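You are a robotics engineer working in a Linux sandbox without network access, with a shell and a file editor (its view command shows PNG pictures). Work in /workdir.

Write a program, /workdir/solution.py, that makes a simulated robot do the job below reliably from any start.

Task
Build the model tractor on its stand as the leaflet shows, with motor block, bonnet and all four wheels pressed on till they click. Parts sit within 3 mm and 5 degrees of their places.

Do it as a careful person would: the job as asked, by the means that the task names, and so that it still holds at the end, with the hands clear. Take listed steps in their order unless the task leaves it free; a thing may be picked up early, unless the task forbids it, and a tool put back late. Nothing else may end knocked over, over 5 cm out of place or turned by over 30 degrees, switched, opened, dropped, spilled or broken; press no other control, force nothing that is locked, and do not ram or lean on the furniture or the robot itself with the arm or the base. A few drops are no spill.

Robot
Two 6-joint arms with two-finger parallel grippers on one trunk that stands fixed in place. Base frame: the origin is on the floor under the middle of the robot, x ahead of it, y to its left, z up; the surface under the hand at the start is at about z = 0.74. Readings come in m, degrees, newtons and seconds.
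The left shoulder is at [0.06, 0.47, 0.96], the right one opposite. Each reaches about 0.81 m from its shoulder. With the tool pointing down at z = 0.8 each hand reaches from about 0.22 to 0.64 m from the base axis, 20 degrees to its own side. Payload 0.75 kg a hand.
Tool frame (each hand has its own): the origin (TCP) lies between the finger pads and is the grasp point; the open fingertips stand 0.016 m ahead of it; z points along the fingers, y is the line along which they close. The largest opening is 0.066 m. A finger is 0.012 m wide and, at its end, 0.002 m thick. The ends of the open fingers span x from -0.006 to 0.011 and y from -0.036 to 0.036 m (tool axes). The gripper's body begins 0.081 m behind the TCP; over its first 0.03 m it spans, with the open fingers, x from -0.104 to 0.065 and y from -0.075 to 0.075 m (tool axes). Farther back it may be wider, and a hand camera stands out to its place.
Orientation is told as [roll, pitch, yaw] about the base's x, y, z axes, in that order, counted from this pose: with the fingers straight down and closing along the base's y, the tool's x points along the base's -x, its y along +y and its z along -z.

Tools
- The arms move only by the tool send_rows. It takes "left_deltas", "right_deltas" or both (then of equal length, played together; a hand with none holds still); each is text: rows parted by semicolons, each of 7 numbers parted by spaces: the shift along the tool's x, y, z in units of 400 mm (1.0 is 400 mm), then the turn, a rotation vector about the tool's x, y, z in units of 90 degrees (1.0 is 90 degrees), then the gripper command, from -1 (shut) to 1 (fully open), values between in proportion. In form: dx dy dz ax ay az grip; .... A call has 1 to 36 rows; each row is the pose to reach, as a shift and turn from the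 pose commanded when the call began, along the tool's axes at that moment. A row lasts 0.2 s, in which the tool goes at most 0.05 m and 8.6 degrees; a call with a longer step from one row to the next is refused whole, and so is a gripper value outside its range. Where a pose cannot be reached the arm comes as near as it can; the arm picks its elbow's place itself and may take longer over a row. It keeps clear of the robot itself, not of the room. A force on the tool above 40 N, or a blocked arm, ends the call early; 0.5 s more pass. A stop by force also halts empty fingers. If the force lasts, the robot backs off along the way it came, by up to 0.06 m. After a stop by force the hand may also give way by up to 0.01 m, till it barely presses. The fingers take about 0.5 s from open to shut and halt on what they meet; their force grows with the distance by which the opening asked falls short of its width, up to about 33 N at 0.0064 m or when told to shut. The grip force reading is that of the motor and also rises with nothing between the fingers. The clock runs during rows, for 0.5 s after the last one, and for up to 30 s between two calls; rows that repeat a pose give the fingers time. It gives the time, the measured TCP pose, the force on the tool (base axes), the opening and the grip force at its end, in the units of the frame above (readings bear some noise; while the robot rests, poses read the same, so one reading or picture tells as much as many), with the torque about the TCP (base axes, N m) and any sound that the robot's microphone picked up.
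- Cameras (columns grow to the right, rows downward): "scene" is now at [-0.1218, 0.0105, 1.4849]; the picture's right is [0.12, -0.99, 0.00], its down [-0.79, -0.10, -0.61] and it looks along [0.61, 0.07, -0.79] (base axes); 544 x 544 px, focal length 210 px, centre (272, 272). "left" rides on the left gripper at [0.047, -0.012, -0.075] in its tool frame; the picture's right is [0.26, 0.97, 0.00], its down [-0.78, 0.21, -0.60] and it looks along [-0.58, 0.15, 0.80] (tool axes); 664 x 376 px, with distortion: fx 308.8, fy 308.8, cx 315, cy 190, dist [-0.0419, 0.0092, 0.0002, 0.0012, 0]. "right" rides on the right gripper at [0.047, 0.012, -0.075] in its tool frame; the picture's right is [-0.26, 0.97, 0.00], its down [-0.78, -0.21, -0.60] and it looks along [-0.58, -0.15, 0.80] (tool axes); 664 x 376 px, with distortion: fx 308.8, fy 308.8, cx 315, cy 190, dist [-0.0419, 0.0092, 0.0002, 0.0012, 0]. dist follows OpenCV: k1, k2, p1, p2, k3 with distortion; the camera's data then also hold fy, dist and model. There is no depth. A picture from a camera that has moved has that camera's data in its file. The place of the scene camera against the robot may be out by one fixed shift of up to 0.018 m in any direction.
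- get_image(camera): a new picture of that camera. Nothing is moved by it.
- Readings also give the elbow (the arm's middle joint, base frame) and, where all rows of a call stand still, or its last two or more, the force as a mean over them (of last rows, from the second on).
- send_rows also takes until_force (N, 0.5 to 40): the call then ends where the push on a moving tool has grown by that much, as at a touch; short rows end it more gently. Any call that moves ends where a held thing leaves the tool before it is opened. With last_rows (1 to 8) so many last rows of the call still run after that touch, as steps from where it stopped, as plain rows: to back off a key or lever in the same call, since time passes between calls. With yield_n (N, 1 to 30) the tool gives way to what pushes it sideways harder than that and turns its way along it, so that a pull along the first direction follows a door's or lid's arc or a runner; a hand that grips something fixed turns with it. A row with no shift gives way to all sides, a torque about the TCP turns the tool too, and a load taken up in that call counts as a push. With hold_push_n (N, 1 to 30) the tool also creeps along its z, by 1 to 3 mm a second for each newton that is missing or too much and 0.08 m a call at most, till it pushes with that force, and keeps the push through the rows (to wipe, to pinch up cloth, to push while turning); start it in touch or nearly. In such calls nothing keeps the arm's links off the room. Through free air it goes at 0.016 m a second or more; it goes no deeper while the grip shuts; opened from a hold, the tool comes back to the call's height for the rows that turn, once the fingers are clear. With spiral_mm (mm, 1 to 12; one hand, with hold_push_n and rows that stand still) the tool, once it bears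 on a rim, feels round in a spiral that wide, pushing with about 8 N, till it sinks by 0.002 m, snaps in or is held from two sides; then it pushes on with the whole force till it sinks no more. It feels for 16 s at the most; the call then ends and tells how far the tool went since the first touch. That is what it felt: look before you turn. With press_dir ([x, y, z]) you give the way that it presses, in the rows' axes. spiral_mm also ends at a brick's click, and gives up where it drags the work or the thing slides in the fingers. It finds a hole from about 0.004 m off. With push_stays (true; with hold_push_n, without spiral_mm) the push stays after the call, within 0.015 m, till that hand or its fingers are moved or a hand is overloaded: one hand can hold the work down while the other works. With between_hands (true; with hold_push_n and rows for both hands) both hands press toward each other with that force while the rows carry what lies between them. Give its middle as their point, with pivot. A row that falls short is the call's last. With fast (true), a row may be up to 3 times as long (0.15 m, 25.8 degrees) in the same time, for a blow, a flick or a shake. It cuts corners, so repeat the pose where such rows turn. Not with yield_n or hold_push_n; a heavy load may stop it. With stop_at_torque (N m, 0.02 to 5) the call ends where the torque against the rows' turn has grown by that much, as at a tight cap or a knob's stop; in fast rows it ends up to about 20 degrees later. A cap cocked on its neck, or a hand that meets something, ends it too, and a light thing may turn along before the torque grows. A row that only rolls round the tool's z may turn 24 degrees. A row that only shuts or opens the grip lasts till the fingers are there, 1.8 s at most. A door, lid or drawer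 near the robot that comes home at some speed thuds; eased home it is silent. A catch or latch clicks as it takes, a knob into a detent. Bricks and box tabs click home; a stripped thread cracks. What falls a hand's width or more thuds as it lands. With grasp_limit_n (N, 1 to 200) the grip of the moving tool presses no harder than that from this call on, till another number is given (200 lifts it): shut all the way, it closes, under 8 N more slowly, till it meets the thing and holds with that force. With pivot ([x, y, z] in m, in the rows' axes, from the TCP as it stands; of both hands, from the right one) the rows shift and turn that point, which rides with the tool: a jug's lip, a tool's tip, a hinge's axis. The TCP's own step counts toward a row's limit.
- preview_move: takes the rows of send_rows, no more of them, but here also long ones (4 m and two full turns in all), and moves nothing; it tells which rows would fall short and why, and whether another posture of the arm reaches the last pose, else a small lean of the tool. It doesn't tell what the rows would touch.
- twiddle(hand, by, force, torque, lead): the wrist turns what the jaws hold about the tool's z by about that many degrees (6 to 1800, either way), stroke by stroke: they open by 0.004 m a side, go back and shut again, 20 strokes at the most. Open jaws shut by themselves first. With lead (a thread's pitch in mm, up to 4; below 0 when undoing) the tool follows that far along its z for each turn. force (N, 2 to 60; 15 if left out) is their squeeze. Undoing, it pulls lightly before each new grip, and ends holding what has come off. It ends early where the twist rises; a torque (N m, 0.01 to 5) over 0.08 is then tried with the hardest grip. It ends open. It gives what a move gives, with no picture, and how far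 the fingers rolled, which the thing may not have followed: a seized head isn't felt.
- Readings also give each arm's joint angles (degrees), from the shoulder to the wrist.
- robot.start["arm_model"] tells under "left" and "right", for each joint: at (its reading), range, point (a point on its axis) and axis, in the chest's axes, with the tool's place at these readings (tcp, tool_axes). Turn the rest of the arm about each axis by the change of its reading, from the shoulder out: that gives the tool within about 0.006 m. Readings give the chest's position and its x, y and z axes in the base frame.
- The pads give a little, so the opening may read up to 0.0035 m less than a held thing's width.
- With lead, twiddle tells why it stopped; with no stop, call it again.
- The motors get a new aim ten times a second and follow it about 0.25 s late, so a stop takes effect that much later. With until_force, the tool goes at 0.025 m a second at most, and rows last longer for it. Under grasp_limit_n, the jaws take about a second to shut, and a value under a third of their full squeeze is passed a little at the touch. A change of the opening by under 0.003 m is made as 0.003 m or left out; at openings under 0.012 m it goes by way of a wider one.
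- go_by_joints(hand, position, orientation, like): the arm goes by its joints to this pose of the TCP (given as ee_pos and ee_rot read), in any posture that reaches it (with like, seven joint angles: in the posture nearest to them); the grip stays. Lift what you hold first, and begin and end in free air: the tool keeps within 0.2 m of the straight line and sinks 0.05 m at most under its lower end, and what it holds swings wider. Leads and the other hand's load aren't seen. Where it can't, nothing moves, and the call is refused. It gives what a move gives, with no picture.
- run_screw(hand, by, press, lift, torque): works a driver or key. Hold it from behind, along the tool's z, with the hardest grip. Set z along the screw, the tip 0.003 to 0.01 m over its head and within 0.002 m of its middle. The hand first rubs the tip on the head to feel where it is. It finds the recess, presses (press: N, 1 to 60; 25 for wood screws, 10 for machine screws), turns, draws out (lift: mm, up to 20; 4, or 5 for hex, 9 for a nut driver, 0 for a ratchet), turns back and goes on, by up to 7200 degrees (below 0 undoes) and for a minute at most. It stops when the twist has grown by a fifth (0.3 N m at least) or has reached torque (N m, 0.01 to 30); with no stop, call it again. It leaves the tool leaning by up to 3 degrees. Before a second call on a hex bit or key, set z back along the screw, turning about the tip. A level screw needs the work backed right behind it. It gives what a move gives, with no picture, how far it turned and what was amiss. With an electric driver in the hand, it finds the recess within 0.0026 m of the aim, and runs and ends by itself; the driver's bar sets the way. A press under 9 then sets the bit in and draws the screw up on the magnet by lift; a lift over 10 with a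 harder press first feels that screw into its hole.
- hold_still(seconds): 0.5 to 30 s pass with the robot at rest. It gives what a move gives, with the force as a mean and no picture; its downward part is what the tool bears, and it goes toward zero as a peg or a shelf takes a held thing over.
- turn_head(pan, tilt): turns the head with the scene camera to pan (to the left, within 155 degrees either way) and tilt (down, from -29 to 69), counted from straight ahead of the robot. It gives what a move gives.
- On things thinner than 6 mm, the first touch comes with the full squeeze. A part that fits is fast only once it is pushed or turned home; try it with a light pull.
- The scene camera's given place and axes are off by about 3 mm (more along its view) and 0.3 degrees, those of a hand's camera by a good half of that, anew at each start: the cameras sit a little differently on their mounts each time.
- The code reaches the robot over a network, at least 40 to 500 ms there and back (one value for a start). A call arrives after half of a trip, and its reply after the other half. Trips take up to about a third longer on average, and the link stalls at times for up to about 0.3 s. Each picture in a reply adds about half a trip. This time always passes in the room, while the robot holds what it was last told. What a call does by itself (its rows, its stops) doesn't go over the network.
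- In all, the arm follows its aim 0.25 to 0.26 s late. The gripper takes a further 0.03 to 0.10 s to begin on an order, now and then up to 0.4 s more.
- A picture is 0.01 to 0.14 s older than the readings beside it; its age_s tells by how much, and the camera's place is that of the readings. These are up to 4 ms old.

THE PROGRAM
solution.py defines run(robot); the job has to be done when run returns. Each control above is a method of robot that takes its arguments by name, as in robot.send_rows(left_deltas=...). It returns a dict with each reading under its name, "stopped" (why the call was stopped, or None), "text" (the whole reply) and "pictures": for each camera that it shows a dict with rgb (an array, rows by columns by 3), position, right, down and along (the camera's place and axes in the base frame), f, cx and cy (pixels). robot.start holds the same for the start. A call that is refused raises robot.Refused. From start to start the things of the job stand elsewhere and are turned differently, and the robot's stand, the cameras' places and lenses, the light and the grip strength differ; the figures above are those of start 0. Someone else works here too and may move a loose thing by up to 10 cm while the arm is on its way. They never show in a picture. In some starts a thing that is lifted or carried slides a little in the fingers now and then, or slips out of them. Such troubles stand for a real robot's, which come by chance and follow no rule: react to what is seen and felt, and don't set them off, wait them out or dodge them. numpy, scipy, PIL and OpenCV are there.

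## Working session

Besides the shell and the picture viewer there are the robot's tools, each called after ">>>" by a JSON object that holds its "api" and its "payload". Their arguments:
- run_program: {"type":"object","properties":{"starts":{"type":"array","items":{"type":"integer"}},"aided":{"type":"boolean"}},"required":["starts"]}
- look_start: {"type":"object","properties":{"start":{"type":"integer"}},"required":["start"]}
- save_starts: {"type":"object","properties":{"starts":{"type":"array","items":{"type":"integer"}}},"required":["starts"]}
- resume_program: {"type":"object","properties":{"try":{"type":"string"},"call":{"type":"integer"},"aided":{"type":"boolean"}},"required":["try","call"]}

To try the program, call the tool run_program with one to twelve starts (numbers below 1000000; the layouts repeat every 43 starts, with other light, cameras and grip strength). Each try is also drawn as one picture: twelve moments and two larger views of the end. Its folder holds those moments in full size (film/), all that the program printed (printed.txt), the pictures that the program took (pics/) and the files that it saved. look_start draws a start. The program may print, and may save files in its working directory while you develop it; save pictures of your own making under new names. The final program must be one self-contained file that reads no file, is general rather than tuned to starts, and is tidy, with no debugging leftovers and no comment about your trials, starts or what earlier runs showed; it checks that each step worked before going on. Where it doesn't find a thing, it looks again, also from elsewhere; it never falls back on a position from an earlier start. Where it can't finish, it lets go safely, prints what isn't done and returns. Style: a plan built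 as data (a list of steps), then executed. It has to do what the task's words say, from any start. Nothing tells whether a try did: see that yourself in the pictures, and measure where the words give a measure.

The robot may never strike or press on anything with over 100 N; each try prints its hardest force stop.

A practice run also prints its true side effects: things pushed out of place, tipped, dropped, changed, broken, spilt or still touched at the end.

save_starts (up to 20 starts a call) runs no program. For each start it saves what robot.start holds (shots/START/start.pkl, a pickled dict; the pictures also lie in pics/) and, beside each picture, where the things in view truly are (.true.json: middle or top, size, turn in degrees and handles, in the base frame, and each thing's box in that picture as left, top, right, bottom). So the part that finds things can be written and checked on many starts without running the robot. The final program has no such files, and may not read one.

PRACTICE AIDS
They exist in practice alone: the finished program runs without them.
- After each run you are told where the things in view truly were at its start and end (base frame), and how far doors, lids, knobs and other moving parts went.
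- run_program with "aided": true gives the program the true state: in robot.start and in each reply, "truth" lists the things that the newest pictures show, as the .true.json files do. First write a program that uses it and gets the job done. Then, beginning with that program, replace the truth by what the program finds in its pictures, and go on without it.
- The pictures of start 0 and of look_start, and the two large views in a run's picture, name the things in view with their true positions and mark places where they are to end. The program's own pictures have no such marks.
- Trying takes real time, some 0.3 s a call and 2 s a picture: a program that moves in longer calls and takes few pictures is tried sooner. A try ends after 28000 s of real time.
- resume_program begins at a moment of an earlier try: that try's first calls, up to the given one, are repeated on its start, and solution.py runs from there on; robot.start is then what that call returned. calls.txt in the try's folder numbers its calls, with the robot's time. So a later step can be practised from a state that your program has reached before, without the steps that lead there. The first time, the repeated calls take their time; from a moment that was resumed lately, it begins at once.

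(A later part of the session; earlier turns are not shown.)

```bash
cd /workdir && cat src/h_search.py src/h_ways.py
```

```text
# ---------------------------------------------------------------- finding the parts


def from_above(picture, height):
    """The pixel of each cell of the table at this height, and which cells the picture shows."""
    points = apply(inverse(picture.pose), np.dstack([CELLS, np.full(CELLS.shape[:2], height)]))
    pixels = picture.project(points)
    distance = np.linalg.norm(points, axis=2)
    shown = picture.shows(pixels, distance + 150) & (points[..., 2] > 0.6 * distance) & (distance < 450)
    shown &= picture.pose[2, 3] - height > 0.5 * distance
    return np.where(shown[..., None], pixels, 0).astype(np.float32), shown


def blurred(image, sigma):
    return cv2.GaussianBlur(image.astype(np.float32), (0, 0), sigma)


def corner_strength(picture):
    """High where sharp edges of several directions lie close together, as on a part and not on a shadow or a rim."""
    field = edge_field(np.log(picture.rgb + 40), 0.2) * cv2.erode(np.isinf(picture.blocked).astype(np.float32), np.ones((7, 7)))[..., None]
    strength = np.linalg.norm(field, axis=2)
    return blurred(strength ** 2, 9) - np.linalg.norm(blurred(field * strength[..., None], 9), axis=2)


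class Ground:
    """The table from above: where it is bare, where the boards lie, and where a part may be set down."""

    def __init__(self):
        self.seen, self.bare, self.wood, self.plain = np.zeros((4, *CELLS.shape[:2]), np.float32)

    def add(self, picture):
        pixels, shown = from_above(picture, (TABLE + BOARD) / 2)
        tones = picture.tones(picture.sample(pixels))
        bare, wood = (likeness(cv2.blur(tones, (2, 2)), COLOUR_NAMES.index(name)) > 0.12 for name in ('table', 'wood'))
        even = abs(tones[..., 0] - cv2.medianBlur(tones[..., 0], 5)) < 0.1
        for tally, cells in ((self.seen, True), (self.bare, bare), (self.wood, wood), (self.plain, (bare | wood) & even)):
            tally += shown & cells

    def clear(self, cells):
        """Notes that these cells are bare."""
        self.seen[cells] = self.bare[cells] = self.plain[cells] = 1

    def most(self, tally, share=0.5):
        return (tally > share * self.seen).astype(np.uint8)

    @property
    def front(self):
        """The x of the table's near edge."""
        share = (self.bare + self.wood).sum(1) / (self.seen.sum(1) + 30)
        return CELLS[np.argmax(np.convolve(share > 0.5, np.ones(5))[4:] == 5), 0, 0] + CELL

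    @property
    def boards(self):
        """The cells that the boards cover, with their rims."""
        wood = cv2.morphologyEx(self.most(self.wood), cv2.MORPH_OPEN, np.ones((7, 7)))
        outlines = cv2.findContours(wood, cv2.RETR_EXTERNAL, cv2.CHAIN_APPROX_SIMPLE)[0]
        boards = np.zeros_like(wood)
        for outline in sorted(outlines, key=cv2.contourArea)[-2:]:
            cv2.fillConvexPoly(boards, np.rint(cv2.boxPoints(cv2.minAreaRect(outline))).astype(np.int32), 1)
        return cv2.dilate(boards, None) > 0

    def heights(self):
        """How low a hand may go over each cell. It stays high over the far corners, which are no part of the job."""
        boards = self.boards
        across = CELLS[0, boards.any(0), 1]
        outside = (CELLS[..., 1] > across.max(initial=300) + 20) | (CELLS[..., 1] < across.min(initial=-300) - 60)
        return np.where(outside & (CELLS[..., 0] > self.front + 255), TABLE + 100, np.where(boards, BOARD, TABLE))

    def level_room(self):
        """For each cell, how far the plain ground of one height reaches round it."""
        plain = self.most(self.plain, 0.6) & (CELLS[..., 0] > self.front) & (self.heights() < TABLE + 50)
        boards = self.boards
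        levels = (~boards, cv2.erode(boards.astype(np.uint8), np.ones((7, 7))))
        return sum(cv2.distanceTransform(plain & level, cv2.DIST_L2, 5) for level in levels) * CELL


def candidates(pictures, kind, front, count):
    """Places on the table where a small thing with the colours of this kind shows in all views, the likeliest first."""
    colour, corners, seen = np.zeros((3, *CELLS.shape[:2]), np.float32)
    for picture in pictures:
        pixels, shown = from_above(picture, BOARD + kind.showing)
        shown &= CELLS[..., 0] > front
        colour[shown] += colour_evidence(picture.tones(picture.sample(pixels)[shown]))[:, kind.model.main_colour].clip(0)
        if kind.model.main_colour == CREAM:
            colour += 10 * (cv2.remap(picture.relief, pixels, None, cv2.INTER_LINEAR) - 0.1).clip(0) * shown
        corners += np.sqrt(cv2.remap(corner_strength(picture), pixels, None, cv2.INTER_LINEAR).clip(0)) * shown
        seen += shown
    colour, corners = (blurred(tally / (seen + 0.3), 2.5) for tally in (colour, corners))
    colour, corners = ((tally - blurred(tally, 12)).clip(0) for tally in (colour, corners))
    strength = corners * (colour + 0.05) * np.interp(CELLS[..., 0], front + np.array([370, 440]), (1, 0))
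    peaks = np.argwhere((strength == cv2.dilate(strength, np.ones((15, 15)))) & (strength > 1e-4))
    return [np.r_[CELLS[tuple(peak)], BOARD + 8] for peak in sorted(peaks, key=lambda peak: -strength[tuple(peak)])[:count]]


def best_views(pictures, point, reach, count):
    """The pictures that show most of a ball round the point, from nearest."""
    ball = point + reach * unit(np.array(list(itertools.product((-1, 0, 1), (-1, 0, 1), (0, 1))), float))

    def worth(picture):
        seen = apply(inverse(picture.pose), ball)
        distance = np.linalg.norm(point - picture.pose[:3, 3])
        return (picture.shows(picture.project(seen), distance + 150) & (seen[:, 2] > 0)).mean() ** 3 * 250 / distance

    return [picture for picture in sorted(pictures, key=worth)[::-1][:count] if worth(picture) > 0.08]


def socket_contrast(picture, kind, where):
    """By how much, in the logarithm of brightness, the sockets are darker than what is round them."""
    slips = np.array(list(itertools.product((-2, -1, 0, 1, 2), (-2, -1, 0, 1, 2), [0])))
    middles = slips[:, None] + np.array(kind.sockets)
    patches = middles[:, :, None, None] + np.vstack([0 * X, circle(4.6, 4)])[:, None] + circle(1.2, 8)
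    rgb = picture.sample(picture.pixels_of(apply(where, patches.reshape(-1, 8, 3))))
    middle, *around = np.log(np.median(rgb.mean(2), axis=1) + 10).reshape(patches.shape[:3]).T
    return (np.percentile(around, 10, axis=0) - middle).mean(0).max()


def groove_contrast(picture, where):
    """How strongly the brightness of the ballast's socket face varies with the pitch of its plates."""
    along = np.arange(-30, 30) * BALLAST_PITCH / 12
    lines = np.array([[(x, y, 0) for y in along] for x in (-5.5, -4.5, 4.5, 5.5)])
    profiles = np.log(picture.sample(picture.pixels_of(apply(where, lines))).mean(2) + 10)
    waves = np.exp(2j * np.pi * np.outer(along / BALLAST_PITCH, (1, 2)))
    return np.linalg.norm(abs(profiles @ waves).mean(0)) / 30


def socket_evidence(picture, kind, where):
    """Above zero if the face with the sockets, where it is turned to the camera, looks as it should: with dark spots,
    or in the ballast without the grooves that its other faces have."""
    facing = -unit(apply(inverse(where), picture.pose[:3, 3]))[2]
    if facing < 0.3 or not kind.sockets:
        return 0.0
    if kind is BALLAST:
        return min(1, 4 * facing - 1) * np.clip(6 * np.log(0.048 / (groove_contrast(picture, where) + 1e-4)), -2, 2)
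    return min(1, 4 * facing - 1) * np.clip(socket_contrast(picture, kind, where) / 0.07 - 1, -1, 1)


@dataclass
class Sighting:
    """A pose that may explain some pictures, and the share of its edges that they show."""
    score: float
    pose: np.ndarray
    support: float = 0.0

    @property
    def clarity(self):
        return self.score * self.support


def ranked(sightings):
    return sorted(sightings, key=lambda sighting: -sighting.score)


class Search:
    """Seeks how a part of one kind lies near a point, in the two pictures that show that place best."""

    def __init__(self, pictures, kind, point):
        self.kind, self.model, self.point = kind, kind.model, point
        self.pictures = best_views(pictures, point, self.model.reach, 2)
        self.windows = [Window(picture, apply(inverse(picture.pose), point), 1.3 * self.model.reach + 25,
                               max(1.4, self.model.reach / 15)) for picture in self.pictures]

    def slid(self, where):
        """Slides a pose to its best place in each picture, and puts it where those lines of sight meet."""
        middle = apply(where, self.model.middle)
        lowest = apply(where, self.model.extremes)[:, 2].min()
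        weight, pull, scores = np.outer(Z, Z) * 0.08, Z * 0.08 * (middle[2] - lowest + BOARD - 4), []
        for picture, window in zip(self.pictures, self.windows):
            score, in_camera = window.match(self.model, inverse(picture.pose) @ where)
            sight = picture.pose[:3, :3] @ unit(apply(in_camera, self.model.middle))
            across = np.eye(3) - np.outer(sight, sight)
            weight, pull, scores = weight + across, pull + across @ picture.pose[:3, 3], scores + [score]
        return Sighting(np.mean(scores), moved(where, np.linalg.solve(weight, pull) - middle))

    def climbed(self, sighting):
        sighting = self.slid(sighting.pose)
        for degrees, axis in itertools.product((18, 11, 6), np.eye(3)):
            middle = shift(*apply(sighting.pose, self.model.middle))
            turned = [middle @ turn(axis, side * degrees) @ inverse(middle) @ sighting.pose for side in SIDES]
            sighting = ranked([sighting, *map(self.slid, turned)])[0]
        return sighting

    def polished(self, where):
        """Fits a pose to the edges, and tells how well it then explains the pictures."""
        model, (main, *rest) = self.model, self.pictures
        loose, slack = (adjoint(shift(*model.middle)) @ spread(*by) @ adjoint(shift(*model.middle)).T for by in ((5, 12), (1, 1)))
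        where = main.pose @ fit_edges(main, model, inverse(main.pose) @ where, loose, (8, 6, 5, 4, 3), more_pictures=rest).in_camera
        fits = [fit_edges(picture, model, inverse(picture.pose) @ where, slack, (3, 2)) for picture in self.pictures]
        scores = [Window(picture, apply(fit.in_camera, model.middle), model.reach + 5, max(0.8, model.reach / 30))
                  .match(model, fit.in_camera, slide=False)[0] for picture, fit in zip(self.pictures, fits)]
        support = sum(fit.support * fit.edges for fit in fits) / max(1, sum(fit.edges for fit in fits))
        sockets = sum(socket_evidence(picture, self.kind, picture.pose @ fit.in_camera) for picture, fit in zip(self.pictures, fits))
        upright = 1.1 if where[2, 2] > 0.85 and self.kind not in WHEELS else 1.0
        sunk = max(0, TABLE - 5 - apply(where, model.extremes)[:, 2].min())
        return Sighting(np.mean(scores) * (0.3 + support) * upright * (1 + 0.2 * sockets) / (1 + (sunk / 12) ** 2), where, support)

    def guesses(self, count):
        """The best few of the poses in which the part can rest, turned all ways, and the best upright one."""
        turns = [turn(Z, yaw) @ lying for lying, _ in self.kind.rests for yaw in range(0, 360, 20)] if self.pictures else []
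        tries = ranked(self.slid(self.kind.standing(turned, *self.point[:2], BOARD)) for turned in self.kind.unlike(turns, 10))
        distinct = self.kind.unlike([guess.pose for guess in tries], 35)[:count]
        distinct += [guess.pose for guess in tries if guess.pose[2, 2] > 0.85 and self.kind not in WHEELS][:1]
        return [guess for guess in tries if any(guess.pose is where for where in distinct)]

    def refined(self, guesses):
        climbs = ranked(map(self.climbed, guesses))
        return ranked(self.polished(guess.pose) for guess in climbs[:3] + guesses)[0]

    def right_way_round(self, sighting):
        """Compares all the ways in which the part could fill much the same space. The best comes first."""
        for _ in range(3):
            ways = ranked([sighting] + [self.polished(sighting.pose @ flip) for flip in self.kind.flips])
            if ways[0].score < 1.05 * sighting.score:
                break
            sighting = ways[0]
        distinct = self.kind.unlike([way.pose for way in ways], 30)
        return [way for way in ways if any(way.pose is where for where in distinct)]


# ---------------------------------------------------------------- choosing how to take a part to its place

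REGRASP, LEEWAY = 45.0, 1.8
SKEWS = [(shift(*FINGERTIP) @ turn(X, degrees) @ shift(*-FINGERTIP), 5 * abs(degrees)) for degrees in (0, 12, -12)]


def strain(arm, tools, upright=0.006):
    """What is to be said against each of these tool poses; infinite where the arm cannot work there."""
    lean = np.degrees(np.arccos(np.clip(-tools[..., 2, 2], -1, 1)))
    spare = np.min([arm.spare(near) for near in (tools, tools @ shift(z=-30), shift(z=30) @ tools)], axis=0)
    return np.where((spare > 0) & (lean < 76), upright * lean ** 2 + np.interp(spare, (0, 8, 20), (30, 6, 0)), np.inf)


@dataclass
class Hold:
    """An arm's tool pose on a part that stands at some pose."""
    cost: float
    arm: Arm = None
    where: np.ndarray = None
    tool: np.ndarray = None
    grasp: Grasp = None


NO_HOLD = Hold(np.inf)


class Planner:
    """Finds the cheapest chain of grasps, with stops on the table between them if need be. It works on a graph whose
    nodes are the goal, each arm with each grasp, and the stops. The links between grasps and stops are at first costed
    with only the table in the way, and are checked against the things around when a chain is to use them."""

    def __init__(self, arms, kind, goal, stops, space, shunned):
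        """goal: the pose at which the part is to end. stops: gives (pose, cost) for places to set it down."""
        self.arms, self.kind, self.goal, self.space, self.find_stops = arms, kind, goal, space, stops
        self.rooms, self.checked, self.stops = {}, set(), None
        self.holders = list(itertools.product(arms, kind.grasps))
        self.costs = np.array([grasp.cost + sum(max(0, 30 - 0.6 * apart(grasp.tool, bad.tool)[1]) for bad in shunned)
                               for _, grasp in self.holders])
        self.finish = np.array([self.to_goal(arm, grasp).cost for arm, grasp in self.holders])
        self.onward = self.finish

    def hold(self, arm, where, grasp, fitting=False, leeway=0.0, skew=np.eye(4)):
        """The best way to have this grasp on the part at this pose. What was planned with a margin is later
        allowed some leeway. Fingers that come askew turn the part square as they close."""
        wheres = where @ self.kind.likenesses
        tools = wheres @ grasp.tool @ skew
        costs = strain(arm, tools, 0.03 if fitting else 0.006)
        hand = hand_model(min(WIDEST, grasp.width + (4 if fitting else 8)))
        for index in np.argsort(costs)[:min(6, (costs < 150).sum())]:
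            tool, room = tools[index], 15.0
            for near in (tool, tool @ shift(z=-22), moved(tool, where[:3, 2] * 14 if fitting else Z * 14)):
                room = room if room < 0.5 - leeway else min(room, self.room(hand, near))
            if room >= 0.5 - leeway:
                return Hold(costs[index] + 5 * max(0, 4 - room), arm, wheres[index], tool, grasp)
        return NO_HOLD

    def room(self, hand, tool):
        key = hand, tool.tobytes()
        if key not in self.rooms:
            self.rooms[key] = self.space.room(hand, tool)
        return self.rooms[key]

    def to_goal(self, arm, grasp, leeway=0.0):
        return self.hold(arm, self.goal, grasp, True, leeway) if grasp.builds else NO_HOLD

    def rough(self, where, leeway=0.0, skew=np.eye(4)):
        """For each arm with each grasp, the cost at this pose with only the table in the way."""
        usable = self.kind.clearances(tuple(where[2, :3].round(3))) > 1.5 - leeway
        likeness, grasp = np.nonzero(usable)
        tools = (where @ self.kind.likenesses)[likeness] @ self.kind.tools[grasp] @ skew
        costs = np.full((len(self.arms), *usable.shape), np.inf)
        costs[:, usable] = [strain(arm, tools) for arm in self.arms]
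        return costs.min(1).ravel()

    def link_stops(self):
        """Builds the graph; its links lead away from the goal, which is the last node."""
        if self.stops is not None:
            return
        stops = list(self.find_stops())
        self.stops = np.reshape([where for where, _ in stops], (-1, 4, 4))
        puts = np.reshape([self.rough(where) for where in self.stops], (-1, len(self.holders))) + 1
        picks = puts + self.costs + REGRASP + np.array([cost for _, cost in stops])[:, None]
        links = np.zeros((len(self.holders) + len(stops) + 1,) * 2, np.float32)
        held, resting = slice(len(self.holders)), slice(len(self.holders), -1)
        links[-1, held], links[held, resting], links[resting, held] = self.finish + 1, picks.T, puts
        self.links = csr_matrix(np.where(np.isfinite(links), links, 0))
        self.reckon()

    def reckon(self):
        self.onward, self.next = dijkstra(self.links, indices=self.links.shape[0] - 1, return_predecessors=True)

    def proven(self, node):
        """Checks the cheapest chain from this node. False if it has turned out dearer than reckoned."""
        dearer = False
        while self.stops is not None and self.next[node] < len(self.next) - 1 and len(self.checked) < 2500:
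            holder, stop = sorted((node, self.next[node]))
            if (holder, stop) not in self.checked:
                self.checked.add((holder, stop))
                arm, grasp = self.holders[holder]
                more = self.hold(arm, self.stops[stop - len(self.holders)], grasp).cost + 1 - self.links[stop, holder]
                if more > 3:
                    self.links[stop, holder] += more
                    self.links[holder, stop] += more
                    dearer = True
            node = self.next[node]
        if dearer:
            self.reckon()
        return not dearer

    def cheapest(self, bounds, nodes, find_hold):
        """The best of some first moves, each with a lower bound of its cost and the node to which it leads."""
        holds = {}
        while np.isfinite(totals := bounds + self.onward[nodes]).any():
            index = totals.argmin()
            if index not in holds:
                holds[index], bounds[index] = find_hold(index)
            elif self.proven(nodes[index]):
                return replace(holds[index], cost=totals[index])
        return NO_HOLD

    def first_pick(self, where):
        def find_hold(index):
            (skew, cost), (arm, grasp) = SKEWS[index // len(self.holders)], self.holders[nodes[index]]
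            hold = self.hold(arm, where, grasp, leeway=LEEWAY, skew=skew)
            return hold, hold.cost + cost + self.costs[nodes[index]]

        bounds = np.concatenate([self.rough(where, LEEWAY, skew) + cost + self.costs for skew, cost in SKEWS])
        nodes = np.arange(len(bounds)) % len(self.holders)
        return self.cheapest(bounds, nodes, find_hold)

    def pick(self, where):
        """How best to take the part from this pose."""
        direct = self.first_pick(where)
        if direct.cost < 1.4 * REGRASP:
            return direct
        self.link_stops()
        return self.first_pick(where)

    def stop(self, arm, grasp):
        """Where best to set down a part that is held by this grasp."""
        def find_hold(index):
            hold = self.hold(arm, self.stops[index], grasp, leeway=1.5 * LEEWAY)
            return hold, hold.cost

        self.link_stops()
        bounds = strain(arm, self.stops[:, None] @ self.kind.likenesses @ grasp.tool).min(1)
        return self.cheapest(bounds, len(self.holders) + np.arange(len(self.stops)), find_hold)
```

```bash
cd /workdir && cat src/i_skills.py
```

```text
# ---------------------------------------------------------------- looking and moving

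WIDE_SEARCH = (14, 10, 8, 5, 3, 2, 2)


class Trouble(Exception):
    """A step cannot be done as things stand."""


class Bench:
    """The robot at the table: what it knows of the things, and how it looks at them and moves among them."""

    def __init__(self, robot, kinds):
        self.rig = Rig(robot)
        self.belief, self.arms = self.rig.belief, self.rig.arms
        self.chassis = Thing(self.belief, CHASSIS)
        self.parts = [Thing(self.belief, kind) for kind in kinds]
        self.ground, self.floor, self.far = Ground(), np.full(CELLS.shape[:2], TABLE + 100), 640.0
        self.cradles = {kind: [] for kind in kinds}

    @property
    def things(self):
        """All that is known to stand somewhere; fitted parts count as part of the chassis."""
        return [thing for thing in (self.chassis, *self.parts) if thing.found and thing.place is None]

    def load(self, arm):
        return next((thing for thing in self.things if thing.parent is arm), None)

    def space(self, without, hand=None, far=0.0):
        clouds = [apply(thing.pose, thing.model.shell) for thing in self.things if thing is not without]
        if hand:
            clouds.append(apply(hand.pose, hand_cloud(round(hand.gap, -1))))
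        return Space(clouds, self.floor, max(far, self.far))

    def check_load(self, arm):
        """Notices when the hand has lost its load, which is then taken to lie below it."""
        load = self.load(arm)
        if load and arm.gap < load.held_gap - 7:
            below = load.kind.standing(pose(load.pose[:3, :3]), *load.middle[:2], BOARD)
            load.restart(None, below, spread(20, 20), below)
            load.doubts = []
            raise Trouble(f'the {load.kind.name} slipped out of the fingers')

    def drive(self, arm, orders, pace):
        """Commands joint angles. True if the motion was stopped."""
        stopped = self.rig.command(arm, orders, pace)
        self.check_load(arm)
        return stopped

    def move(self, arm, path, pace):
        return self.drive(arm, arm.orders_for([arm.angles(tool) for tool in path]), pace)

    def creep(self, arm, goal):
        """A short leg through free air. The next one counts from where the hand has truly come to rest."""
        if not self.move(arm, [goal], 6.0) and apart(arm.pose, goal)[0] < 6:
            arm.anchor()

    def lean_on(self, arm, force, point, steps=()):
        """Pushes with this force at a point in the tool, and meanwhile takes these steps across it."""
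        order = arm.orders_for([arm.joints])[-1] + arm.sag(force, point)
        laps = [order + arm.sway(step, point, unit(force)) + arm.sag(0.2 * step, point) for step in steps]
        self.drive(arm, [order, *laps, order], 5.0)

    def feel_round(self, arm, way, point):
        """Lets the robot feel round for a hole. It is told to press aslant, so that the soft arm pushes along the way."""
        press = unit(arm.point_motion(point)[0] @ arm.sag(way, point))
        self.rig.play({arm: [arm.aim] * 10}, hold_push_n=4, spiral_mm=4, press_dir=(press @ arm.aim[:3, :3]).tolist())
        arm.lose_aim()
        self.check_load(arm)
        self.rig.resync(arm)

    def route(self, arm, goal):
        load = self.load(arm)
        bodies = [(hand_model(round(max(arm.gap, arm.opening))), np.eye(4))] + ([(load.model, load.local)] if load else [])
        return self.space(load, self.rig.other(arm), max(arm.pose[0, 3], goal[0, 3]) + 40).route(arm, goal, bodies)

    def travel(self, arm, goal):
        self.rig.resync(arm)
        path, shortfall = self.route(arm, goal)
        if path is None:
            raise Trouble('there is no free way for the hand')
        arm.trim = np.zeros(6)
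        pace = 10.0 if shortfall > 3 else 28.0 if self.load(arm) else 42.0
        if self.drive(arm, arm.orders_for(path), pace) or apart(arm.pose, goal)[0] > 22:
            arm.lose_aim()
            raise Trouble('the hand was held up on its way')
        arm.anchor()

    def back_off(self, arm):
        """Draws a hand that is close to something back along its fingers."""
        behind = arm.pose @ shift(z=-30)
        if self.space(self.load(arm)).room(hand_model(round(arm.gap)), arm.pose) < 10 and arm.reaches(behind):
            self.move(arm, [behind], 6.0)

    def park(self, arm):
        home = shift(300, arm.side * 360, 1020) @ pointing(-arm.side * 20)
        if apart(arm.pose, home)[0] > 40:
            self.travel(arm, home)

    def viewpoint(self, arm, point, distance, azimuth=0.0, lean=0.0, roll=0.0):
        """A free tool pose, as near as may be to the one asked for, that shows the point between the fingertips."""
        eye = arm.camera.local[:3, 3]
        sight = unit(np.array([0, 0, 15.0]) - eye)
        space = self.space(self.load(arm), self.rig.other(arm), point[0] + 20)
        options = itertools.product(range(-36, 49, 12), (1, 0.75, 0.5, 0), (0, 30, 70, 120))
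        for more_lean, share, farther in sorted(options, key=lambda o: abs(o[0]) + (1 - o[1]) * 35 + o[2] * 0.4):
            turned = pointing(bearing(arm, point) + azimuth * share, lean + more_lean, roll * share)
            tool = shift(*point) @ turned @ shift(*-(eye + sight * (distance + farther)))
            if arm.spare(tool) > 4 and space.room(hand_model(WIDEST), tool) > 12:
                return tool
        raise Trouble('there is no place to look from')

    def look(self, arm, point, distance, **direction):
        viewpoint = self.viewpoint(arm, np.array(point, float), distance, **direction)
        if arm.opening < WIDEST:
            self.rig.grip(arm, WIDEST)
        self.travel(arm, viewpoint)
        return self.rig.picture(arm)

    def measure(self, arm, picture, thing, jumps=(), spans=(8, 5, 3, 2, 2), least=0.25, others=(), start=None):
        """Fits the thing to the picture and, if enough of its edges are found, takes that in.
        jumps: other poses that it may have gone to unnoticed; one is believed if it fits clearly better."""
        expected, covariance, _ = self.belief.relation(arm.camera, thing)
        view = inverse(arm.camera.pose)
        others = [(other.model, view @ other.pose) for other in others]
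        fit = fit_edges(picture, thing.model, expected, covariance, spans, start, others)
        if len(jumps):
            loose = thing.own(spread(4, 8), thing.level)
            rivals = [fit_edges(picture, thing.model, view @ jump, covariance + loose, spans, None, others) for jump in jumps]
            rival = max(rivals, key=lambda rival: rival.support * min(rival.edges, 0.8 * fit.edges + 10))
            if rival.support > max(1.12 * fit.support + 0.02, least):
                thing.loosen(spread(4, 8), thing.level)
                fit = fit_edges(picture, thing.model, expected, covariance + loose, (3, 2), rival.in_camera, others)
        if fit.support < least:
            return False
        self.belief.absorb(arm.camera, thing, fit)
        picture.pose = arm.camera.pose
        return True

    def check_fingers(self, arm, picture):
        """Learns from the fingers' outline how the camera sits on the hand."""
        picture.blocked[:] = np.inf
        expected, covariance, _ = self.belief.relation(arm.camera, arm)
        fit = fit_edges(picture, finger_model(round(arm.gap, 1)), expected, covariance, (14, 10, 6, 3, 2))
        fit.information = fit.information * 0.3
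        self.belief.absorb(arm.camera, arm, fit)
        self.rig.develop(arm, picture)

    def level_chassis(self, where, mm, degrees):
        """Starts afresh from the knowledge that the stand is flat on the table, near this pose."""
        where = shift(*where[:2, 3], TABLE) @ turn(Z, heading(where))
        self.chassis.restart(None, where, spread((mm, mm, 0.4), (0.05, 0.05, degrees)), where)

    def seek_chassis(self, arm, picture):
        """Finds the chassis on its blue plate in a picture, however it is turned."""
        chassis, grid = self.chassis, picture.grid(4)
        blue = likeness(picture.tones(cv2.blur(picture.rgb, (5, 5))[grid[..., 1], grid[..., 0]]), COLOUR_NAMES.index('blue'))
        points = picture.ground(grid[(blue > 0.3) & picture.shows(grid)].tolist() + [[0, 0]])
        points = points[(points[:, 0] > 220) & (points[:, 0] < 680) & (abs(points[:, 1]) < 200)]
        if len(points) < 60:
            return False
        centre = chassis.pose[:3, 3] if chassis.found else np.median(points, axis=0)
        yaws = heading(chassis.pose) + np.arange(-32, 33, 8) if chassis.found else range(0, 360, 8)
        view = inverse(picture.pose)
        window = Window(picture, apply(view, centre + Z * 44), 190, 4.0)
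        guesses = sorted((window.match(chassis.model, view @ shift(*centre) @ turn(Z, yaw)) for yaw in yaws),
                         key=lambda guess: -guess[0])
        fits = [fit_edges(picture, chassis.model, guess, spread(12, 5), (14, 12, *WIDE_SEARCH[1:])) for _, guess in guesses[:5]]
        best = max(fits, key=lambda fit: fit.support)
        if not chassis.found:
            self.level_chassis(picture.pose @ best.in_camera, 40, 10)
        least = 0.22 if chassis.found else 0.3
        seen = best.edges > 200 and self.measure(arm, picture, chassis, (), (4, 3, 2, 2), least, start=best.in_camera)
        chassis.found |= seen
        return seen

    def calibrate(self, arm):
        """Finds the chassis and, by seeing it from several sides, the arm's own errors."""
        self.park(self.rig.other(arm))
        for point in ((450, 0), (380, 0), (520, 0), (450, 60), (450, -60)):
            picture = self.look(arm, self.chassis.middle if self.chassis.found else (*point, 770), 290, azimuth=arm.side * 20)
            self.check_fingers(arm, picture)
            if self.seek_chassis(arm, picture):
                break
        else:
            raise Trouble('the chassis is not to be seen')
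        for azimuth, lean, roll in ((0, 0, 0), (0, 10, 50), (0, 10, -50), (arm.side * 40, 25, 0), (0, 20, -arm.side * 100)):
            picture = self.look(arm, self.chassis.middle, 200, azimuth=azimuth, lean=lean, roll=roll)
            if not self.measure(arm, picture, self.chassis, spans=WIDE_SEARCH, least=0.35):
                self.seek_chassis(arm, picture)

    def refind_chassis(self, arms, park=True):
        """Measures the chassis anew after it may have been shifted."""
        self.level_chassis(self.chassis.pose, 40, 10)
        for arm in arms:
            if park:
                self.park(self.rig.other(arm))
            views = ({}, {'lean': 15, 'roll': 50}, {'lean': 15, 'roll': -50})
            if not any(self.seek_chassis(arm, self.look(arm, self.chassis.middle, 220, **view)) for view in views):
                raise Trouble('the chassis is not to be seen')

    def overview(self):
        """Pictures of both sides of the table."""
        pictures = []
        for arm in self.arms[::-1]:
            self.park(self.rig.other(arm))
            for x, y in ((370, 90), (470, 170), (610, 160), (600, 340), (460, 370), (310, 400), (300, 230)):
                pictures.append(self.look(arm, (x, arm.side * y, BOARD), 270).without([self.chassis]))
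        return pictures

    def survey(self, pictures):
        """Notes where these pictures show the parts that are still to be fitted."""
        pictures = [picture.without([]) for picture in pictures]
        loose = sorted((part for part in self.parts if part.place is None), key=lambda part: EASIEST_FIRST.index(part.kind))
        for part in loose:
            part.found = False
        for part in loose:
            for sighting in self.sightings(part, pictures)[:1]:
                self.assume(part, sighting)
                for picture in pictures:
                    picture.block(part.model, part.pose)

    def sightings(self, part, pictures, near=None):
        """Where these pictures may show a part, the likeliest first. Places where it was sought in vain count less."""
        def worth(sighting):
            return sighting.clarity * 0.5 ** part.misses_near(sighting.pose)

        sightings = []
        for point in candidates(pictures, part.kind, self.ground.front, 12):
            search = Search(pictures, part.kind, point)
            if search.pictures and (near is None or np.linalg.norm((point - near)[:2]) < 170):
                sightings = sorted(sightings + [search.refined(search.guesses(2))], key=worth, reverse=True)
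                if sightings[0].support > 0.36 * part.kind.contrast and worth(sightings[0]) > 650:
                    break
        return [sighting for sighting in sightings if sighting.support > 0.17 * part.kind.contrast]

    def assume(self, part, sighting):
        part.found, part.doubts = True, []
        part.restart(None, sighting.pose, spread(4, 6), sighting.pose)

    def nearer_arm(self, point):
        return min(self.arms, key=lambda arm: np.linalg.norm(arm.shoulder - point))

    def close_search(self, arm, part, views):
        others = [thing for thing in self.things if thing is not part]
        pictures = [self.look(arm, part.middle, 135 + part.model.reach, **view).without(others) for view in views]
        search = Search(pictures, part.kind, part.middle)
        return search if len(search.pictures) == len(views) else None, pictures[-1]

    @staticmethod
    def socket_views(arm, part, poses):
        """The two directions from which the sockets of a part on its side would show, whichever way round it lies."""
        for where in poses:
            if abs(where[2, 2]) < 0.5:
                sights = wrap(heading(swing(X, where[:3, 2])) - bearing(arm, part.middle) + np.array([0, 180])).clip(-165, 165)
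                return [{'azimuth': azimuth, 'lean': 15 * np.cos(np.radians(azimuth - sight)), 'roll': azimuth - sight}
                        for azimuth, sight in zip(sights.clip(-70, 70), sights)]
        return []

    def inspect(self, part):
        """Makes sure from close pictures how a part lies. False if it is not where it was last seen."""
        arm = self.nearer_arm(part.middle)
        self.park(self.rig.other(arm))
        side = arm.side * (-1) ** part.failures
        views = self.socket_views(arm, part, [part.pose] * (part.kind in WHEELS))
        search, picture = self.close_search(arm, part, views or [{'azimuth': 40 * side, 'lean': 18}, {'azimuth': -25 * side, 'lean': 3}])
        ways = search.right_way_round(search.refined([Sighting(0, part.pose), *search.guesses(5)])) if search else []
        if not ways or ways[0].clarity * 0.7 ** part.misses_near(ways[0].pose) < 380 * 0.8 ** part.failures:
            part.misses.append(part.middle)
            return False
        ways = [way for way in ways if way.score * part.credit(way.pose) > 0.7 * ways[0].score * part.credit(ways[0].pose)]
        if len(ways) > 1:
            views = self.socket_views(arm, part, [way.pose for way in ways])
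            search, picture = self.close_search(arm, part, views or [{'lean': 5, 'roll': side * 125} for side in SIDES])
            if search:
                again = [search.polished(way.pose) for way in ways]
                ways = [replace(new, score=old.score + new.score) for old, new in zip(ways, again)]
        best = max(ways, key=lambda way: way.score * part.credit(way.pose)).pose
        part.doubts = [inverse(best) @ part.pose @ doubt for doubt in part.doubts]
        part.restart(arm.camera, inverse(arm.camera.pose) @ best, spread(1.2, 1.5), best @ shift(*part.model.middle))
        part.hand_to(None)
        self.measure(arm, picture, part, spans=(3, 2, 2), least=0.2 * part.kind.contrast)
        self.settle(part)
        return True

    def settle(self, thing):
        """Takes in that a thing's lowest point touches the table or a board."""
        foot = min(thing.model.extremes, key=lambda point: apply(thing.pose, point)[2])
        at, up = apply(thing.pose, foot), thing.pose[2, :3]
        levels = {min(BOARD, self.floor[cell_of(at + step * 9)]) for step in (X, -X, Y, -Y)}
        miss = min((level - at[2] for level in levels), key=abs)
        if abs(miss) < 6:
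            self.belief.constrain(None, thing, [np.r_[up, np.cross(foot, up)]], [miss], [0.8])

    def confirm(self, part, sightings):
        """Looks closely at the likeliest sightings till one proves to be the part."""
        for sighting in sightings[:3]:
            self.assume(part, sighting)
            if self.inspect(part):
                return True
        part.found = False
        return False

    def locate(self, part):
        """Finds a part where it was last, else round about, else anywhere on the table."""
        if part.found:
            point, arm = np.r_[part.middle[:2], BOARD], self.nearer_arm(part.middle)
            if self.inspect(part):
                return
            part.found = False
            pictures = [self.look(arm, point + step, 270).without(self.things) for step in circle(70, 4)]
            if self.confirm(part, self.sightings(part, pictures, point)):
                return
        pictures = self.overview()
        self.survey(pictures)
        others = [thing for thing in self.things if thing is not part]
        if not any(self.confirm(part, self.sightings(part, [picture.without(things) for picture in pictures]))
                   for things in (others, [])):
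            raise Trouble(f'the {part.kind.name} is not to be seen')
```

```bash
cd /workdir && cat src/j_handle.py src/l_plan.py
```

```text
# ---------------------------------------------------------------- handling the parts


class Handler(Bench):
    """Picks parts up, sets them down, and turns them over on the table where it must."""

    def pick(self, part, hold):
        arm, name = hold.arm, part.kind.name
        grasp, squared = inverse(part.pose) @ hold.tool, inverse(part.pose) @ hold.where @ hold.grasp.tool
        self.park(self.rig.other(arm))
        space = self.space(part, far=part.middle[0] + 30)
        arm.opening = max((min(WIDEST, hold.grasp.width + more) for more in (20, 14, 8)),
                          key=lambda gap: min(4, space.room(hand_model(gap), hold.tool)))
        self.travel(arm, hold.tool @ shift(z=-32))
        picture = self.rig.picture(arm)
        part.loosen(spread((1, 1, 0.2), (0.3, 0.3, 1)), part.level)
        nudges = [moved(part.pose, step) for step in (0 * X, *circle(5, 6))]
        if not self.measure(arm, picture, part, nudges, least=0.2 * part.kind.contrast,
                            others=[self.chassis] * (part is not self.chassis)):
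            raise Trouble(f'the {name} is no longer where it was')
        goal, part.taken_by = part.pose @ grasp, hold.grasp
        for back in (23, 15):
            self.creep(arm, goal @ shift(z=-back))
        self.move(arm, [goal], 5.0)
        if (inverse(goal) @ arm.pose)[2, 3] < -3:
            arm.anchor()
            self.move(arm, [goal], 5.0)
        if (inverse(goal) @ arm.pose)[2, 3] < -5:
            self.move(arm, [goal @ shift(z=-36)], 10.0)
            raise Trouble(f'the fingers did not get round the {name}')
        self.rig.grip(arm, 0)
        if not -6 < arm.gap - hold.grasp.width < 4:
            self.let_go(arm, part)
            raise Trouble(f'the fingers did not close on the {name} as they should')
        self.take_over(arm, part, squared)

    def take_over(self, arm, part, grasp):
        """The fingers have centred the part and squared it with their pads."""
        part.source, part.held_gap = part.pose, arm.gap
        if part.on_edge and part.middle[2] < BOARD + part.model.extremes.max() + 3 and not self.cradle_under(part):
            self.cradles[part.kind].append(part.pose)
        part.hand_to(arm)
        part.loosen(spread((0.6, 4, 0.6), (8, 2, 5)), arm.pose @ shift(*FINGERTIP))
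        contact = grasp @ shift(*FINGERTIP)
        misses = -untwist(shift(*-FINGERTIP) @ part.local @ contact)
        self.belief.constrain(arm, part, adjoint(inverse(contact))[[1, 3, 5]], misses[[1, 3, 5]], (0.5, 0.04, 0.025))

    def cradle_under(self, part):
        return any(np.linalg.norm(apply(cradle, part.model.middle) - part.middle) < 15 for cradle in self.cradles[part.kind])

    def watch_load(self, arm, picture):
        """Sees how the part sits in the fingers now, even if it has slid."""
        part, tips = self.load(arm), arm.pose @ shift(*FINGERTIP)
        part.loosen(spread((0.4, 0.1, 0.4), (0.3, 1.5, 0.3)), tips)
        slides = [tips @ shift(x, 0, z) @ turn(Y, degrees) @ inverse(tips) @ part.pose
                  for x, z, degrees in ((0, 0, 0), (4, 0, 0), (-4, 0, 0), (0, 5, 0), (0, 0, 14), (0, 0, -14))]
        return self.measure(arm, picture, part, slides, least=0.18, others=[self.chassis])

    def let_go(self, arm, part):
        """Opens as far as there is room, and draws the fingers back."""
        if part.parent is arm:
            part.hand_to(None)
        space, tool = self.space(part, far=part.middle[0] + 30), arm.pose
        self.rig.grip(arm, max((min(WIDEST, round(arm.gap) + more) for more in (16, 11, 7, 5)),
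                               key=lambda gap: min(1.5, space.room(hand_model(gap), tool))))
        self.move(arm, [tool @ shift(z=-32)], 8.0)

    def put(self, part, where):
        """Sets a held part down at this pose."""
        arm = part.parent
        self.park(self.rig.other(arm))
        self.travel(arm, moved(where @ inverse(part.local), Z * 25))
        self.watch_load(arm, self.rig.picture(arm))
        goal = where @ inverse(part.local)
        for height in (15, 7):
            self.creep(arm, moved(goal, Z * height))
        self.move(arm, [moved(goal, -Z * 2.5)], 3.0)
        if part.on_edge and arm.pose[2, 3] > goal[2, 3] + 1.5:
            self.feel_round(arm, -Z, apply(inverse(arm.pose), part.middle - Z * part.model.extremes.max()))
            self.move(arm, [arm.pose], 4.0)
        self.let_go(arm, part)
        part.loosen(spread(1.5, 3), part.level)

    def stops_for(self, part, needed):
        """Poses in which the part would rest safely: in an empty cradle, or on plain ground well away from everything.
        needed: points round which the room is needed for other work."""
        clear = np.ones(CELLS.shape[:2], np.uint8)
        clear[cell_of(self.space(part).points)] = 0
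        for point in needed:
            clear[np.linalg.norm(CELLS - point[:2], axis=2) < 130] = 0
        level, clear = self.ground.level_room(), cv2.distanceTransform(clear, cv2.DIST_L2, 5) * CELL
        for cradle in self.cradles[part.kind]:
            if clear[cell_of(apply(cradle, part.model.middle))] > 15:
                yield from ((cradle @ way_round, 25) for way_round in (np.eye(4), shift(z=2 * part.model.middle[2]) @ turn(X, 180)))
        worth = np.minimum(level - 0.8 * part.model.reach, 15) + np.minimum(clear - part.model.reach, 45)
        worth[(level < 0.8 * part.model.reach + 4) | (clear < part.model.reach + 12) | (abs(CELLS[..., 1]) > 400)
              | (abs(CELLS[..., 0] - self.ground.front - 200) > 145)] = 0
        for _ in range(12):
            cell = np.unravel_index(worth.argmax(), worth.shape)
            if worth[cell] <= 0:
                break
            for lying, tipping in part.kind.rests:
                for turned in part.kind.unlike([turn(Z, yaw) @ lying for yaw in range(0, 360, 20)] if tipping > 8.5 else [], 7):
                    yield part.kind.standing(turned, *CELLS[cell], self.floor[cell]), 250 / tipping + (60 - worth[cell]) / 3
            worth[np.linalg.norm(CELLS - CELLS[cell], axis=2) < 80] = 0

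    def planner(self, part, goal, needed=()):
        space = self.space(part, far=part.middle[0] + 30)
        return Planner(self.arms, part.kind, goal, lambda: self.stops_for(part, needed), space, part.shunned)

    def set_aside(self, part, planner):
        """Puts a held part where it can best be taken again."""
        stop = planner.stop(part.parent, part.grasp)
        self.put(part, stop.where if stop.arm else part.source)

    def take(self, part, planner, way=Z):
        """Picks a part up and lifts it this way."""
        hold = planner.pick(part.pose)
        try:
            if hold.arm is None:
                raise Trouble(f'there is no way to take the {part.kind.name}')
            self.pick(part, hold)
        except Trouble:
            part.misses.append(part.middle)
            raise
        self.move(hold.arm, [moved(hold.arm.pose, 30 * way)], 8.0)
        self.watch_load(hold.arm, self.rig.picture(hold.arm))

    def fetch(self, part, place):
        """Gets the part into a hand so that it can be put on its place, and gives that hold."""
        for _ in range(6):
            on_pegs = part.parent is self.chassis
            if on_pegs:
                part.hand_to(None)
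            else:
                self.locate(part)
            planner = self.planner(part, self.chassis.pose @ place)
            self.take(part, planner, part.pose[:3, 2] if on_pegs else Z)
            hold = planner.to_goal(part.parent, part.grasp, LEEWAY)
            if hold.arm:
                return hold
            self.set_aside(part, planner)
        raise Trouble(f'the {part.kind.name} could not be brought into a usable grip')

    def make_room(self, point, needed):
        """Moves the loose part that is most in the way of a point to where it is clear of the needed ones."""
        def leeway(part):
            points = apply(part.pose, part.model.extremes)
            return (np.linalg.norm((points - point)[:, :2], axis=1) - points[:, 2]).min()

        part = min((thing for thing in self.things if thing is not self.chassis), key=leeway)
        self.locate(part)
        planner = self.planner(part, moved(self.chassis.pose, Z * 140), needed)
        self.take(part, planner)
        self.set_aside(part, planner)


# ---------------------------------------------------------------- the plan

ATTEMPTS = 5


@dataclass
class Step:
    name: str
    action: callable
    details: tuple = ()


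def fit(kind, place, side=''):
    """The step that puts one part on its place, which is given in the tractor's axes."""
    return Step(f'fit the {side}{kind.name}', Builder.fit, (kind, place))


ON_DASH, ON_BONNET = shift(-20.0, 0, 80.2), shift(32.4, 0, 96.0)

PLAN = [
    Step('find the chassis and the parts', Builder.take_stock),
    Step('draw the stand within reach', Builder.draw_stand),
    fit(MOTOR, shift(23.0, 0, 66.0)),
    fit(GRILLE, shift(64.3, 0, 66.0)),
    fit(DASH, ON_DASH),
    fit(BONNET, ON_BONNET),
    fit(REAR_WHEEL, shift(-61.0, 38.0, 66.0) @ turn(X, -90), 'left '),
    fit(REAR_WHEEL, shift(-61.0, -38.0, 66.0) @ turn(X, 90), 'right '),
    Step('press the rear wheels home', Builder.press_wheels, (REAR_WHEEL,)),
    fit(FRONT_WHEEL, shift(58.3, 36.0, 48.0) @ turn(X, -90), 'left '),
    fit(FRONT_WHEEL, shift(58.3, -36.0, 48.0) @ turn(X, 90), 'right '),
    Step('press the front wheels home', Builder.press_wheels, (FRONT_WHEEL,)),
    fit(BALLAST, shift(87.7, 0, 56.0)),
    fit(SEAT, shift(-61.2, 0, 80.2)),
    fit(MUDGUARD, shift(-61.0, 24.5, 80.2), 'left '),
    fit(MUDGUARD, shift(-61.0, -24.5, 80.2) @ turn(Z, 180), 'right '),
    fit(ROLL_BAR, shift(-86.3, 0, 80.2)),
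    fit(STEERING_WHEEL, ON_DASH @ COLUMN),
    fit(AIR_CLEANER, ON_BONNET @ shift(-15.8, -4.8, 14)),
    fit(EXHAUST, ON_BONNET @ shift(18.7, 4.8, 14)),
    Step('check the whole tractor', Builder.check_built),
]


def run(robot):
    builder = Builder(robot, [step.details[0] for step in PLAN if step.action is Builder.fit])
    undone = list(itertools.dropwhile(builder.carry_out, PLAN))
    builder.withdraw()
    print('Not done: ' + ', '.join(step.name for step in undone) if undone else 'The tractor is built.')
```

```bash
cd /workdir && sed -n 1,260p src/k_build.py
```

```text
# ---------------------------------------------------------------- building


class Fitting:
    """A held part at its place on the tractor. Heights count from that place, out along the pegs."""

    def __init__(self, bench, part, place):
        self.bench, self.rig, self.part, self.place = bench, bench.rig, part, place
        self.arm, self.helper = part.parent, bench.rig.other(part.parent)
        self.tip, self.clicks_before, self.braced = part.kind.travel, bench.rig.clicks, False

    @property
    def where(self):
        return self.bench.chassis.pose @ self.place

    @property
    def way(self):
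        return self.where[:3, 2]

    @property
    def offset(self):
        return inverse(self.where) @ self.part.pose

    @property
    def height(self):
        return self.offset[2, 3]

    @property
    def astray(self):
        return np.linalg.norm(self.offset[:2, 3])

    @property
    def engaged(self):
        return self.height < self.tip - 3.5

    @property
    def workable(self):
        """Whether the hand can take the part to its place as it holds it now."""
        tool = self.tool_at(0)
        return self.arm.spare(tool) > -4 and self.bench.space(self.part).room(hand_model(round(self.arm.gap)), tool) > -3

    @property
    def clicked(self):
        return self.rig.clicks > self.clicks_before

    def tool_at(self, height):
        return self.where @ shift(z=height) @ inverse(self.part.local)

    def watch(self):
        """Measures the part and the chassis from the hand that holds it. True if the chassis was seen."""
        picture = self.rig.picture(self.arm)
        self.bench.watch_load(self.arm, picture)
        return self.bench.watch_chassis(self.arm, picture, self.part)

    def witness(self):
        """Measures both from the other hand; it looks at a wheel's inner face."""
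        bench, point = self.bench, self.where[:3, 3] + self.way * 15
        azimuth = wrap(heading(swing(X, self.way)) - bearing(self.helper, point)) if self.part.kind in WHEELS else 0.0
        seen = False
        with suppress(Trouble):
            picture = bench.look(self.helper, point, 190, azimuth=azimuth, lean=27)
            self.part.loosen(spread(0.7, 0.7), self.part.level)
            seen = (bench.watch_chassis(self.helper, picture, self.part)
                    and bench.measure(self.helper, picture, self.part, others=[bench.chassis]))
        bench.park(self.helper)
        return seen

    def push(self, newtons, radius=0.0):
        """Pushes along the pegs, circling meanwhile round the present spot."""
        steps = circle(radius * np.linspace(0.3, 1.7, 17).clip(0, 1), 17, 2) @ self.where[:3, :3].T if radius else []
        self.bench.lean_on(self.arm, -self.way * newtons, self.part.local[:3, 3], steps)

    def land(self):
        """Lowers the part from just over the pegs, again if it comes down beside them. False if something is in its way."""
        for clearances in ((18, 11, 4), (9, 4), (9, 4)):
            for clearance in clearances:
                self.bench.creep(self.arm, self.tool_at(self.tip + clearance))
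            if self.height > self.tip + 11 or self.astray > 7:
                return False
            self.bench.move(self.arm, [self.tool_at(self.tip - 0.5)], 3.0)
            self.push(5)
            if self.engaged or self.astray < 2.2:
                break
        return True

    def engage(self):
        """Lands the part and, if it sits on top of the pegs, feels round. True if it has gone on.
        The steering wheel gets only the gentle search, for the dash under it could tip."""
        if not self.land():
            return False
        if not self.engaged:
            self.push(5, 2.0)
        if not self.engaged and self.astray < 3 and self.part.kind is not STEERING_WHEEL:
            self.bench.feel_round(self.arm, -self.way, self.part.local[:3, 3])
            if self.braced:
                self.bear_down()
        self.bench.chassis.loosen(spread((1, 1, 0), (0, 0, 0.5)), self.bench.chassis.pose)
        return -7 < self.height <= self.tip - 3 and self.astray < 6

    def slide_on(self):
        """True if the part has gone all the way down, or as far as its catch."""
        for newtons, radius in ((4, 0.0), (6, 1.5), (8, 2.5)):
            if not self.clicked and (newtons < 5 or self.height > 2.5):
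                self.push(newtons, radius)
        self.relax()
        self.watch()
        return self.clicked or (self.height < (5.5 if self.part.kind.clicks else 4) and self.astray < 5)

    def relax(self):
        self.bench.move(self.arm, [self.arm.pose], 4.0)

    def brace_poses(self):
        """Where the other hand's shut fingertips can hold the stand's plate down, across from a wheel; the best first."""
        chassis, (x, y) = self.bench.chassis, self.place[:2, 3]
        tools, costs = [], []
        for along in (0, 25, -25, 50, -50, 75, -75):
            spot = apply(chassis.pose, (np.clip(x + along, -92, 92), -np.sign(y) * 52, 8))
            for turned in itertools.product(range(0, 360, 30), (0, 15, 30, 45), range(0, 360, 45)):
                tools.append(shift(*spot) @ pointing(*turned) @ shift(*-FINGERTIP))
                costs.append(0.3 * abs(along) + max(0, self.bench.ground.front + 10 - spot[0]))
        costs, space = costs + strain(self.helper, np.array(tools), 0.01), self.bench.space(None, self.arm)
        for index in np.argsort(costs)[:np.isfinite(costs).sum()]:
            lifted = moved(tools[index], Z * 10)
            if all(space.room(hand_model(0), lifted @ shift(z=-back)) > 7 for back in (0, 30, 70)):
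                yield tools[index]

    def bear_down(self):
        helper = self.helper
        self.rig.resync(helper)
        self.bench.drive(helper, [helper.orders_for([helper.joints])[-1] + helper.sag(self.way * 4 - Z * 18, FINGERTIP)], 6.0)

    @contextmanager
    def stand_held(self):
        """A wheel is pressed on from the side, so meanwhile the other hand keeps the stand from sliding."""
        bench, helper = self.bench, self.helper
        self.rig.grip(helper, 0)
        for tool in itertools.islice(self.brace_poses(), 0, 40, 5):
            near = moved(tool, Z * 12) @ shift(z=-16)
            if bench.route(helper, near)[1] < 5:
                break
        else:
            yield
            return
        bench.travel(helper, near)
        bench.creep(helper, moved(tool, Z * 10))
        bench.move(helper, [moved(tool, -Z * 2)], 4.0)
        self.bear_down()
        self.braced = True
        try:
            bench.chassis.loosen(spread((1, 1, 0), (0, 0, 0.5)), bench.chassis.pose)
            self.watch()
            yield
        finally:
            self.braced = False
            bench.move(helper, [helper.pose, moved(tool, Z * 10), near], 8.0)

    def press_home(self):
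        """Pushes harder and harder till the part clicks."""
        start = self.height
        for newtons in (9, 12, 15, 18, 21, 24, 27):
            if not self.clicked and self.height > start - 6:
                self.push(newtons)
        self.relax()
        return self.clicked

    def draw_back(self):
        """Takes the part straight off the pegs."""
        self.bench.move(self.arm, [moved(self.arm.pose, self.way * max(0, self.tip + 20 - self.height))], 5.0)
        self.rig.resync(self.arm)
        self.arm.anchor()

    def attempt(self):
        """True if the part has been put on; otherwise it is over the pegs again. Wheels are pressed home later."""
        with self.stand_held() if self.part.kind in WHEELS else nullcontext():
            done = self.engage() and self.slide_on() and (self.part.kind not in PRESSED_AT_ONCE or self.press_home())
            if not done and not self.clicked:
                self.draw_back()
        return done or self.clicked

    def carry_out(self):
        self.bench.park(self.helper)
        self.bench.travel(self.arm, self.tool_at(self.tip + 25))
        for attempt in range(4):
            seen = self.watch()
            if attempt or not seen or self.part.kind is REAR_WHEEL:
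                seen = self.witness() or seen
            if not seen:
                self.bench.refind_chassis([self.helper], park=False)
                self.bench.park(self.helper)
                self.watch()
            if not self.workable:
                raise Trouble(f'the {self.part.kind.name} has slid in the fingers')
            if self.attempt():
                return
        self.part.doubts.append(np.eye(4))
        raise Trouble(f'the {self.part.kind.name} does not go on')


@dataclass
class Bearing:
    """How a hand bears on a wheel's hub: its pose on the chassis, its opening and the point of the touch in the tool."""
    arm: Arm
    wheel: Thing
    cost: float = 1000.0
    tool: np.ndarray = None
    opening: float = 0.0
    point: np.ndarray = None


class Squeeze:
    """Both hands press a pair of wheels home with their fingertips; the pushes cancel, so that the stand stays.
    Where there is room, a fingertip bears on either side of the hub, which keeps the wheel from cocking."""

    def __init__(self, bench, wheels):
        self.bench, self.rig, self.wheels = bench, bench.rig, wheels

    def out(self, wheel):
        return (self.bench.chassis.pose @ wheel.place)[:3, 2]

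    def hub(self, wheel):
        """Where a fingertip meets the middle of a wheel that stands at its catch."""
        return apply(self.bench.chassis.pose @ wheel.place, Z * (2 * wheel.model.middle[2] + 3.5))

    def bearing_on(self, arm, wheel):
        """The best way for an arm to bear on a wheel's hub."""
        hub, out, space = self.hub(wheel), self.out(wheel), self.bench.space(None)
        bearings = []
        for aside, lean, roll in itertools.product(range(-60, 61, 15), (30, 40, 50, 60), range(0, 360, 45)):
            along = pointing(heading(swing(X, -out)) + aside, lean)[:3, 2]
            turned = closing_along(unit(np.cross(out, along)), along) @ turn(Z, roll)
            point = FINGERTIP + X * np.clip(-15 * out @ turned[:3, 0], -5, 5)
            tool, square = shift(*hub) @ turned @ shift(*-point), roll % 180 == 0
            cost = float(strain(arm, tool, 0)) + 0.4 * abs(aside) + abs(lean - 48) + 30 * (not square)
            bearings.append(Bearing(arm, wheel, cost, tool, 16 * square, point))
        for bearing in sorted(bearings, key=lambda bearing: bearing.cost):
            if np.isfinite(bearing.cost) and all(
                    space.room(hand_model(bearing.opening), moved(bearing.tool, out * mm) @ shift(z=-back)) > least
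                    for mm, back, least in ((3, 0, 3), (12, 0, 8), (20, 20, 8))):
                return replace(bearing, tool=inverse(self.bench.chassis.pose) @ bearing.tool)
        return Bearing(arm, wheel)

    def best_bearings(self):
        return min(([self.bearing_on(arm, wheel) for arm, wheel in zip(self.bench.arms, wheels)]
                    for wheels in itertools.permutations(self.wheels)), key=lambda pair: pair[0].cost + pair[1].cost)

    def touch(self, bearing):
        """Brings the fingertips onto the hub."""
        def tool_at(mm):
            return self.bench.chassis.pose @ moved(bearing.tool, bearing.wheel.place[:3, 2] * mm)

        arm = bearing.arm
        self.rig.grip(arm, bearing.opening)
        self.bench.travel(arm, tool_at(20) @ shift(z=-12))
        self.bench.watch_chassis(arm, self.rig.picture(arm))
        for mm in (14, 9, 4):
            self.bench.creep(arm, tool_at(mm))
        self.bench.move(arm, [tool_at(-1.5)], 4.0)
```

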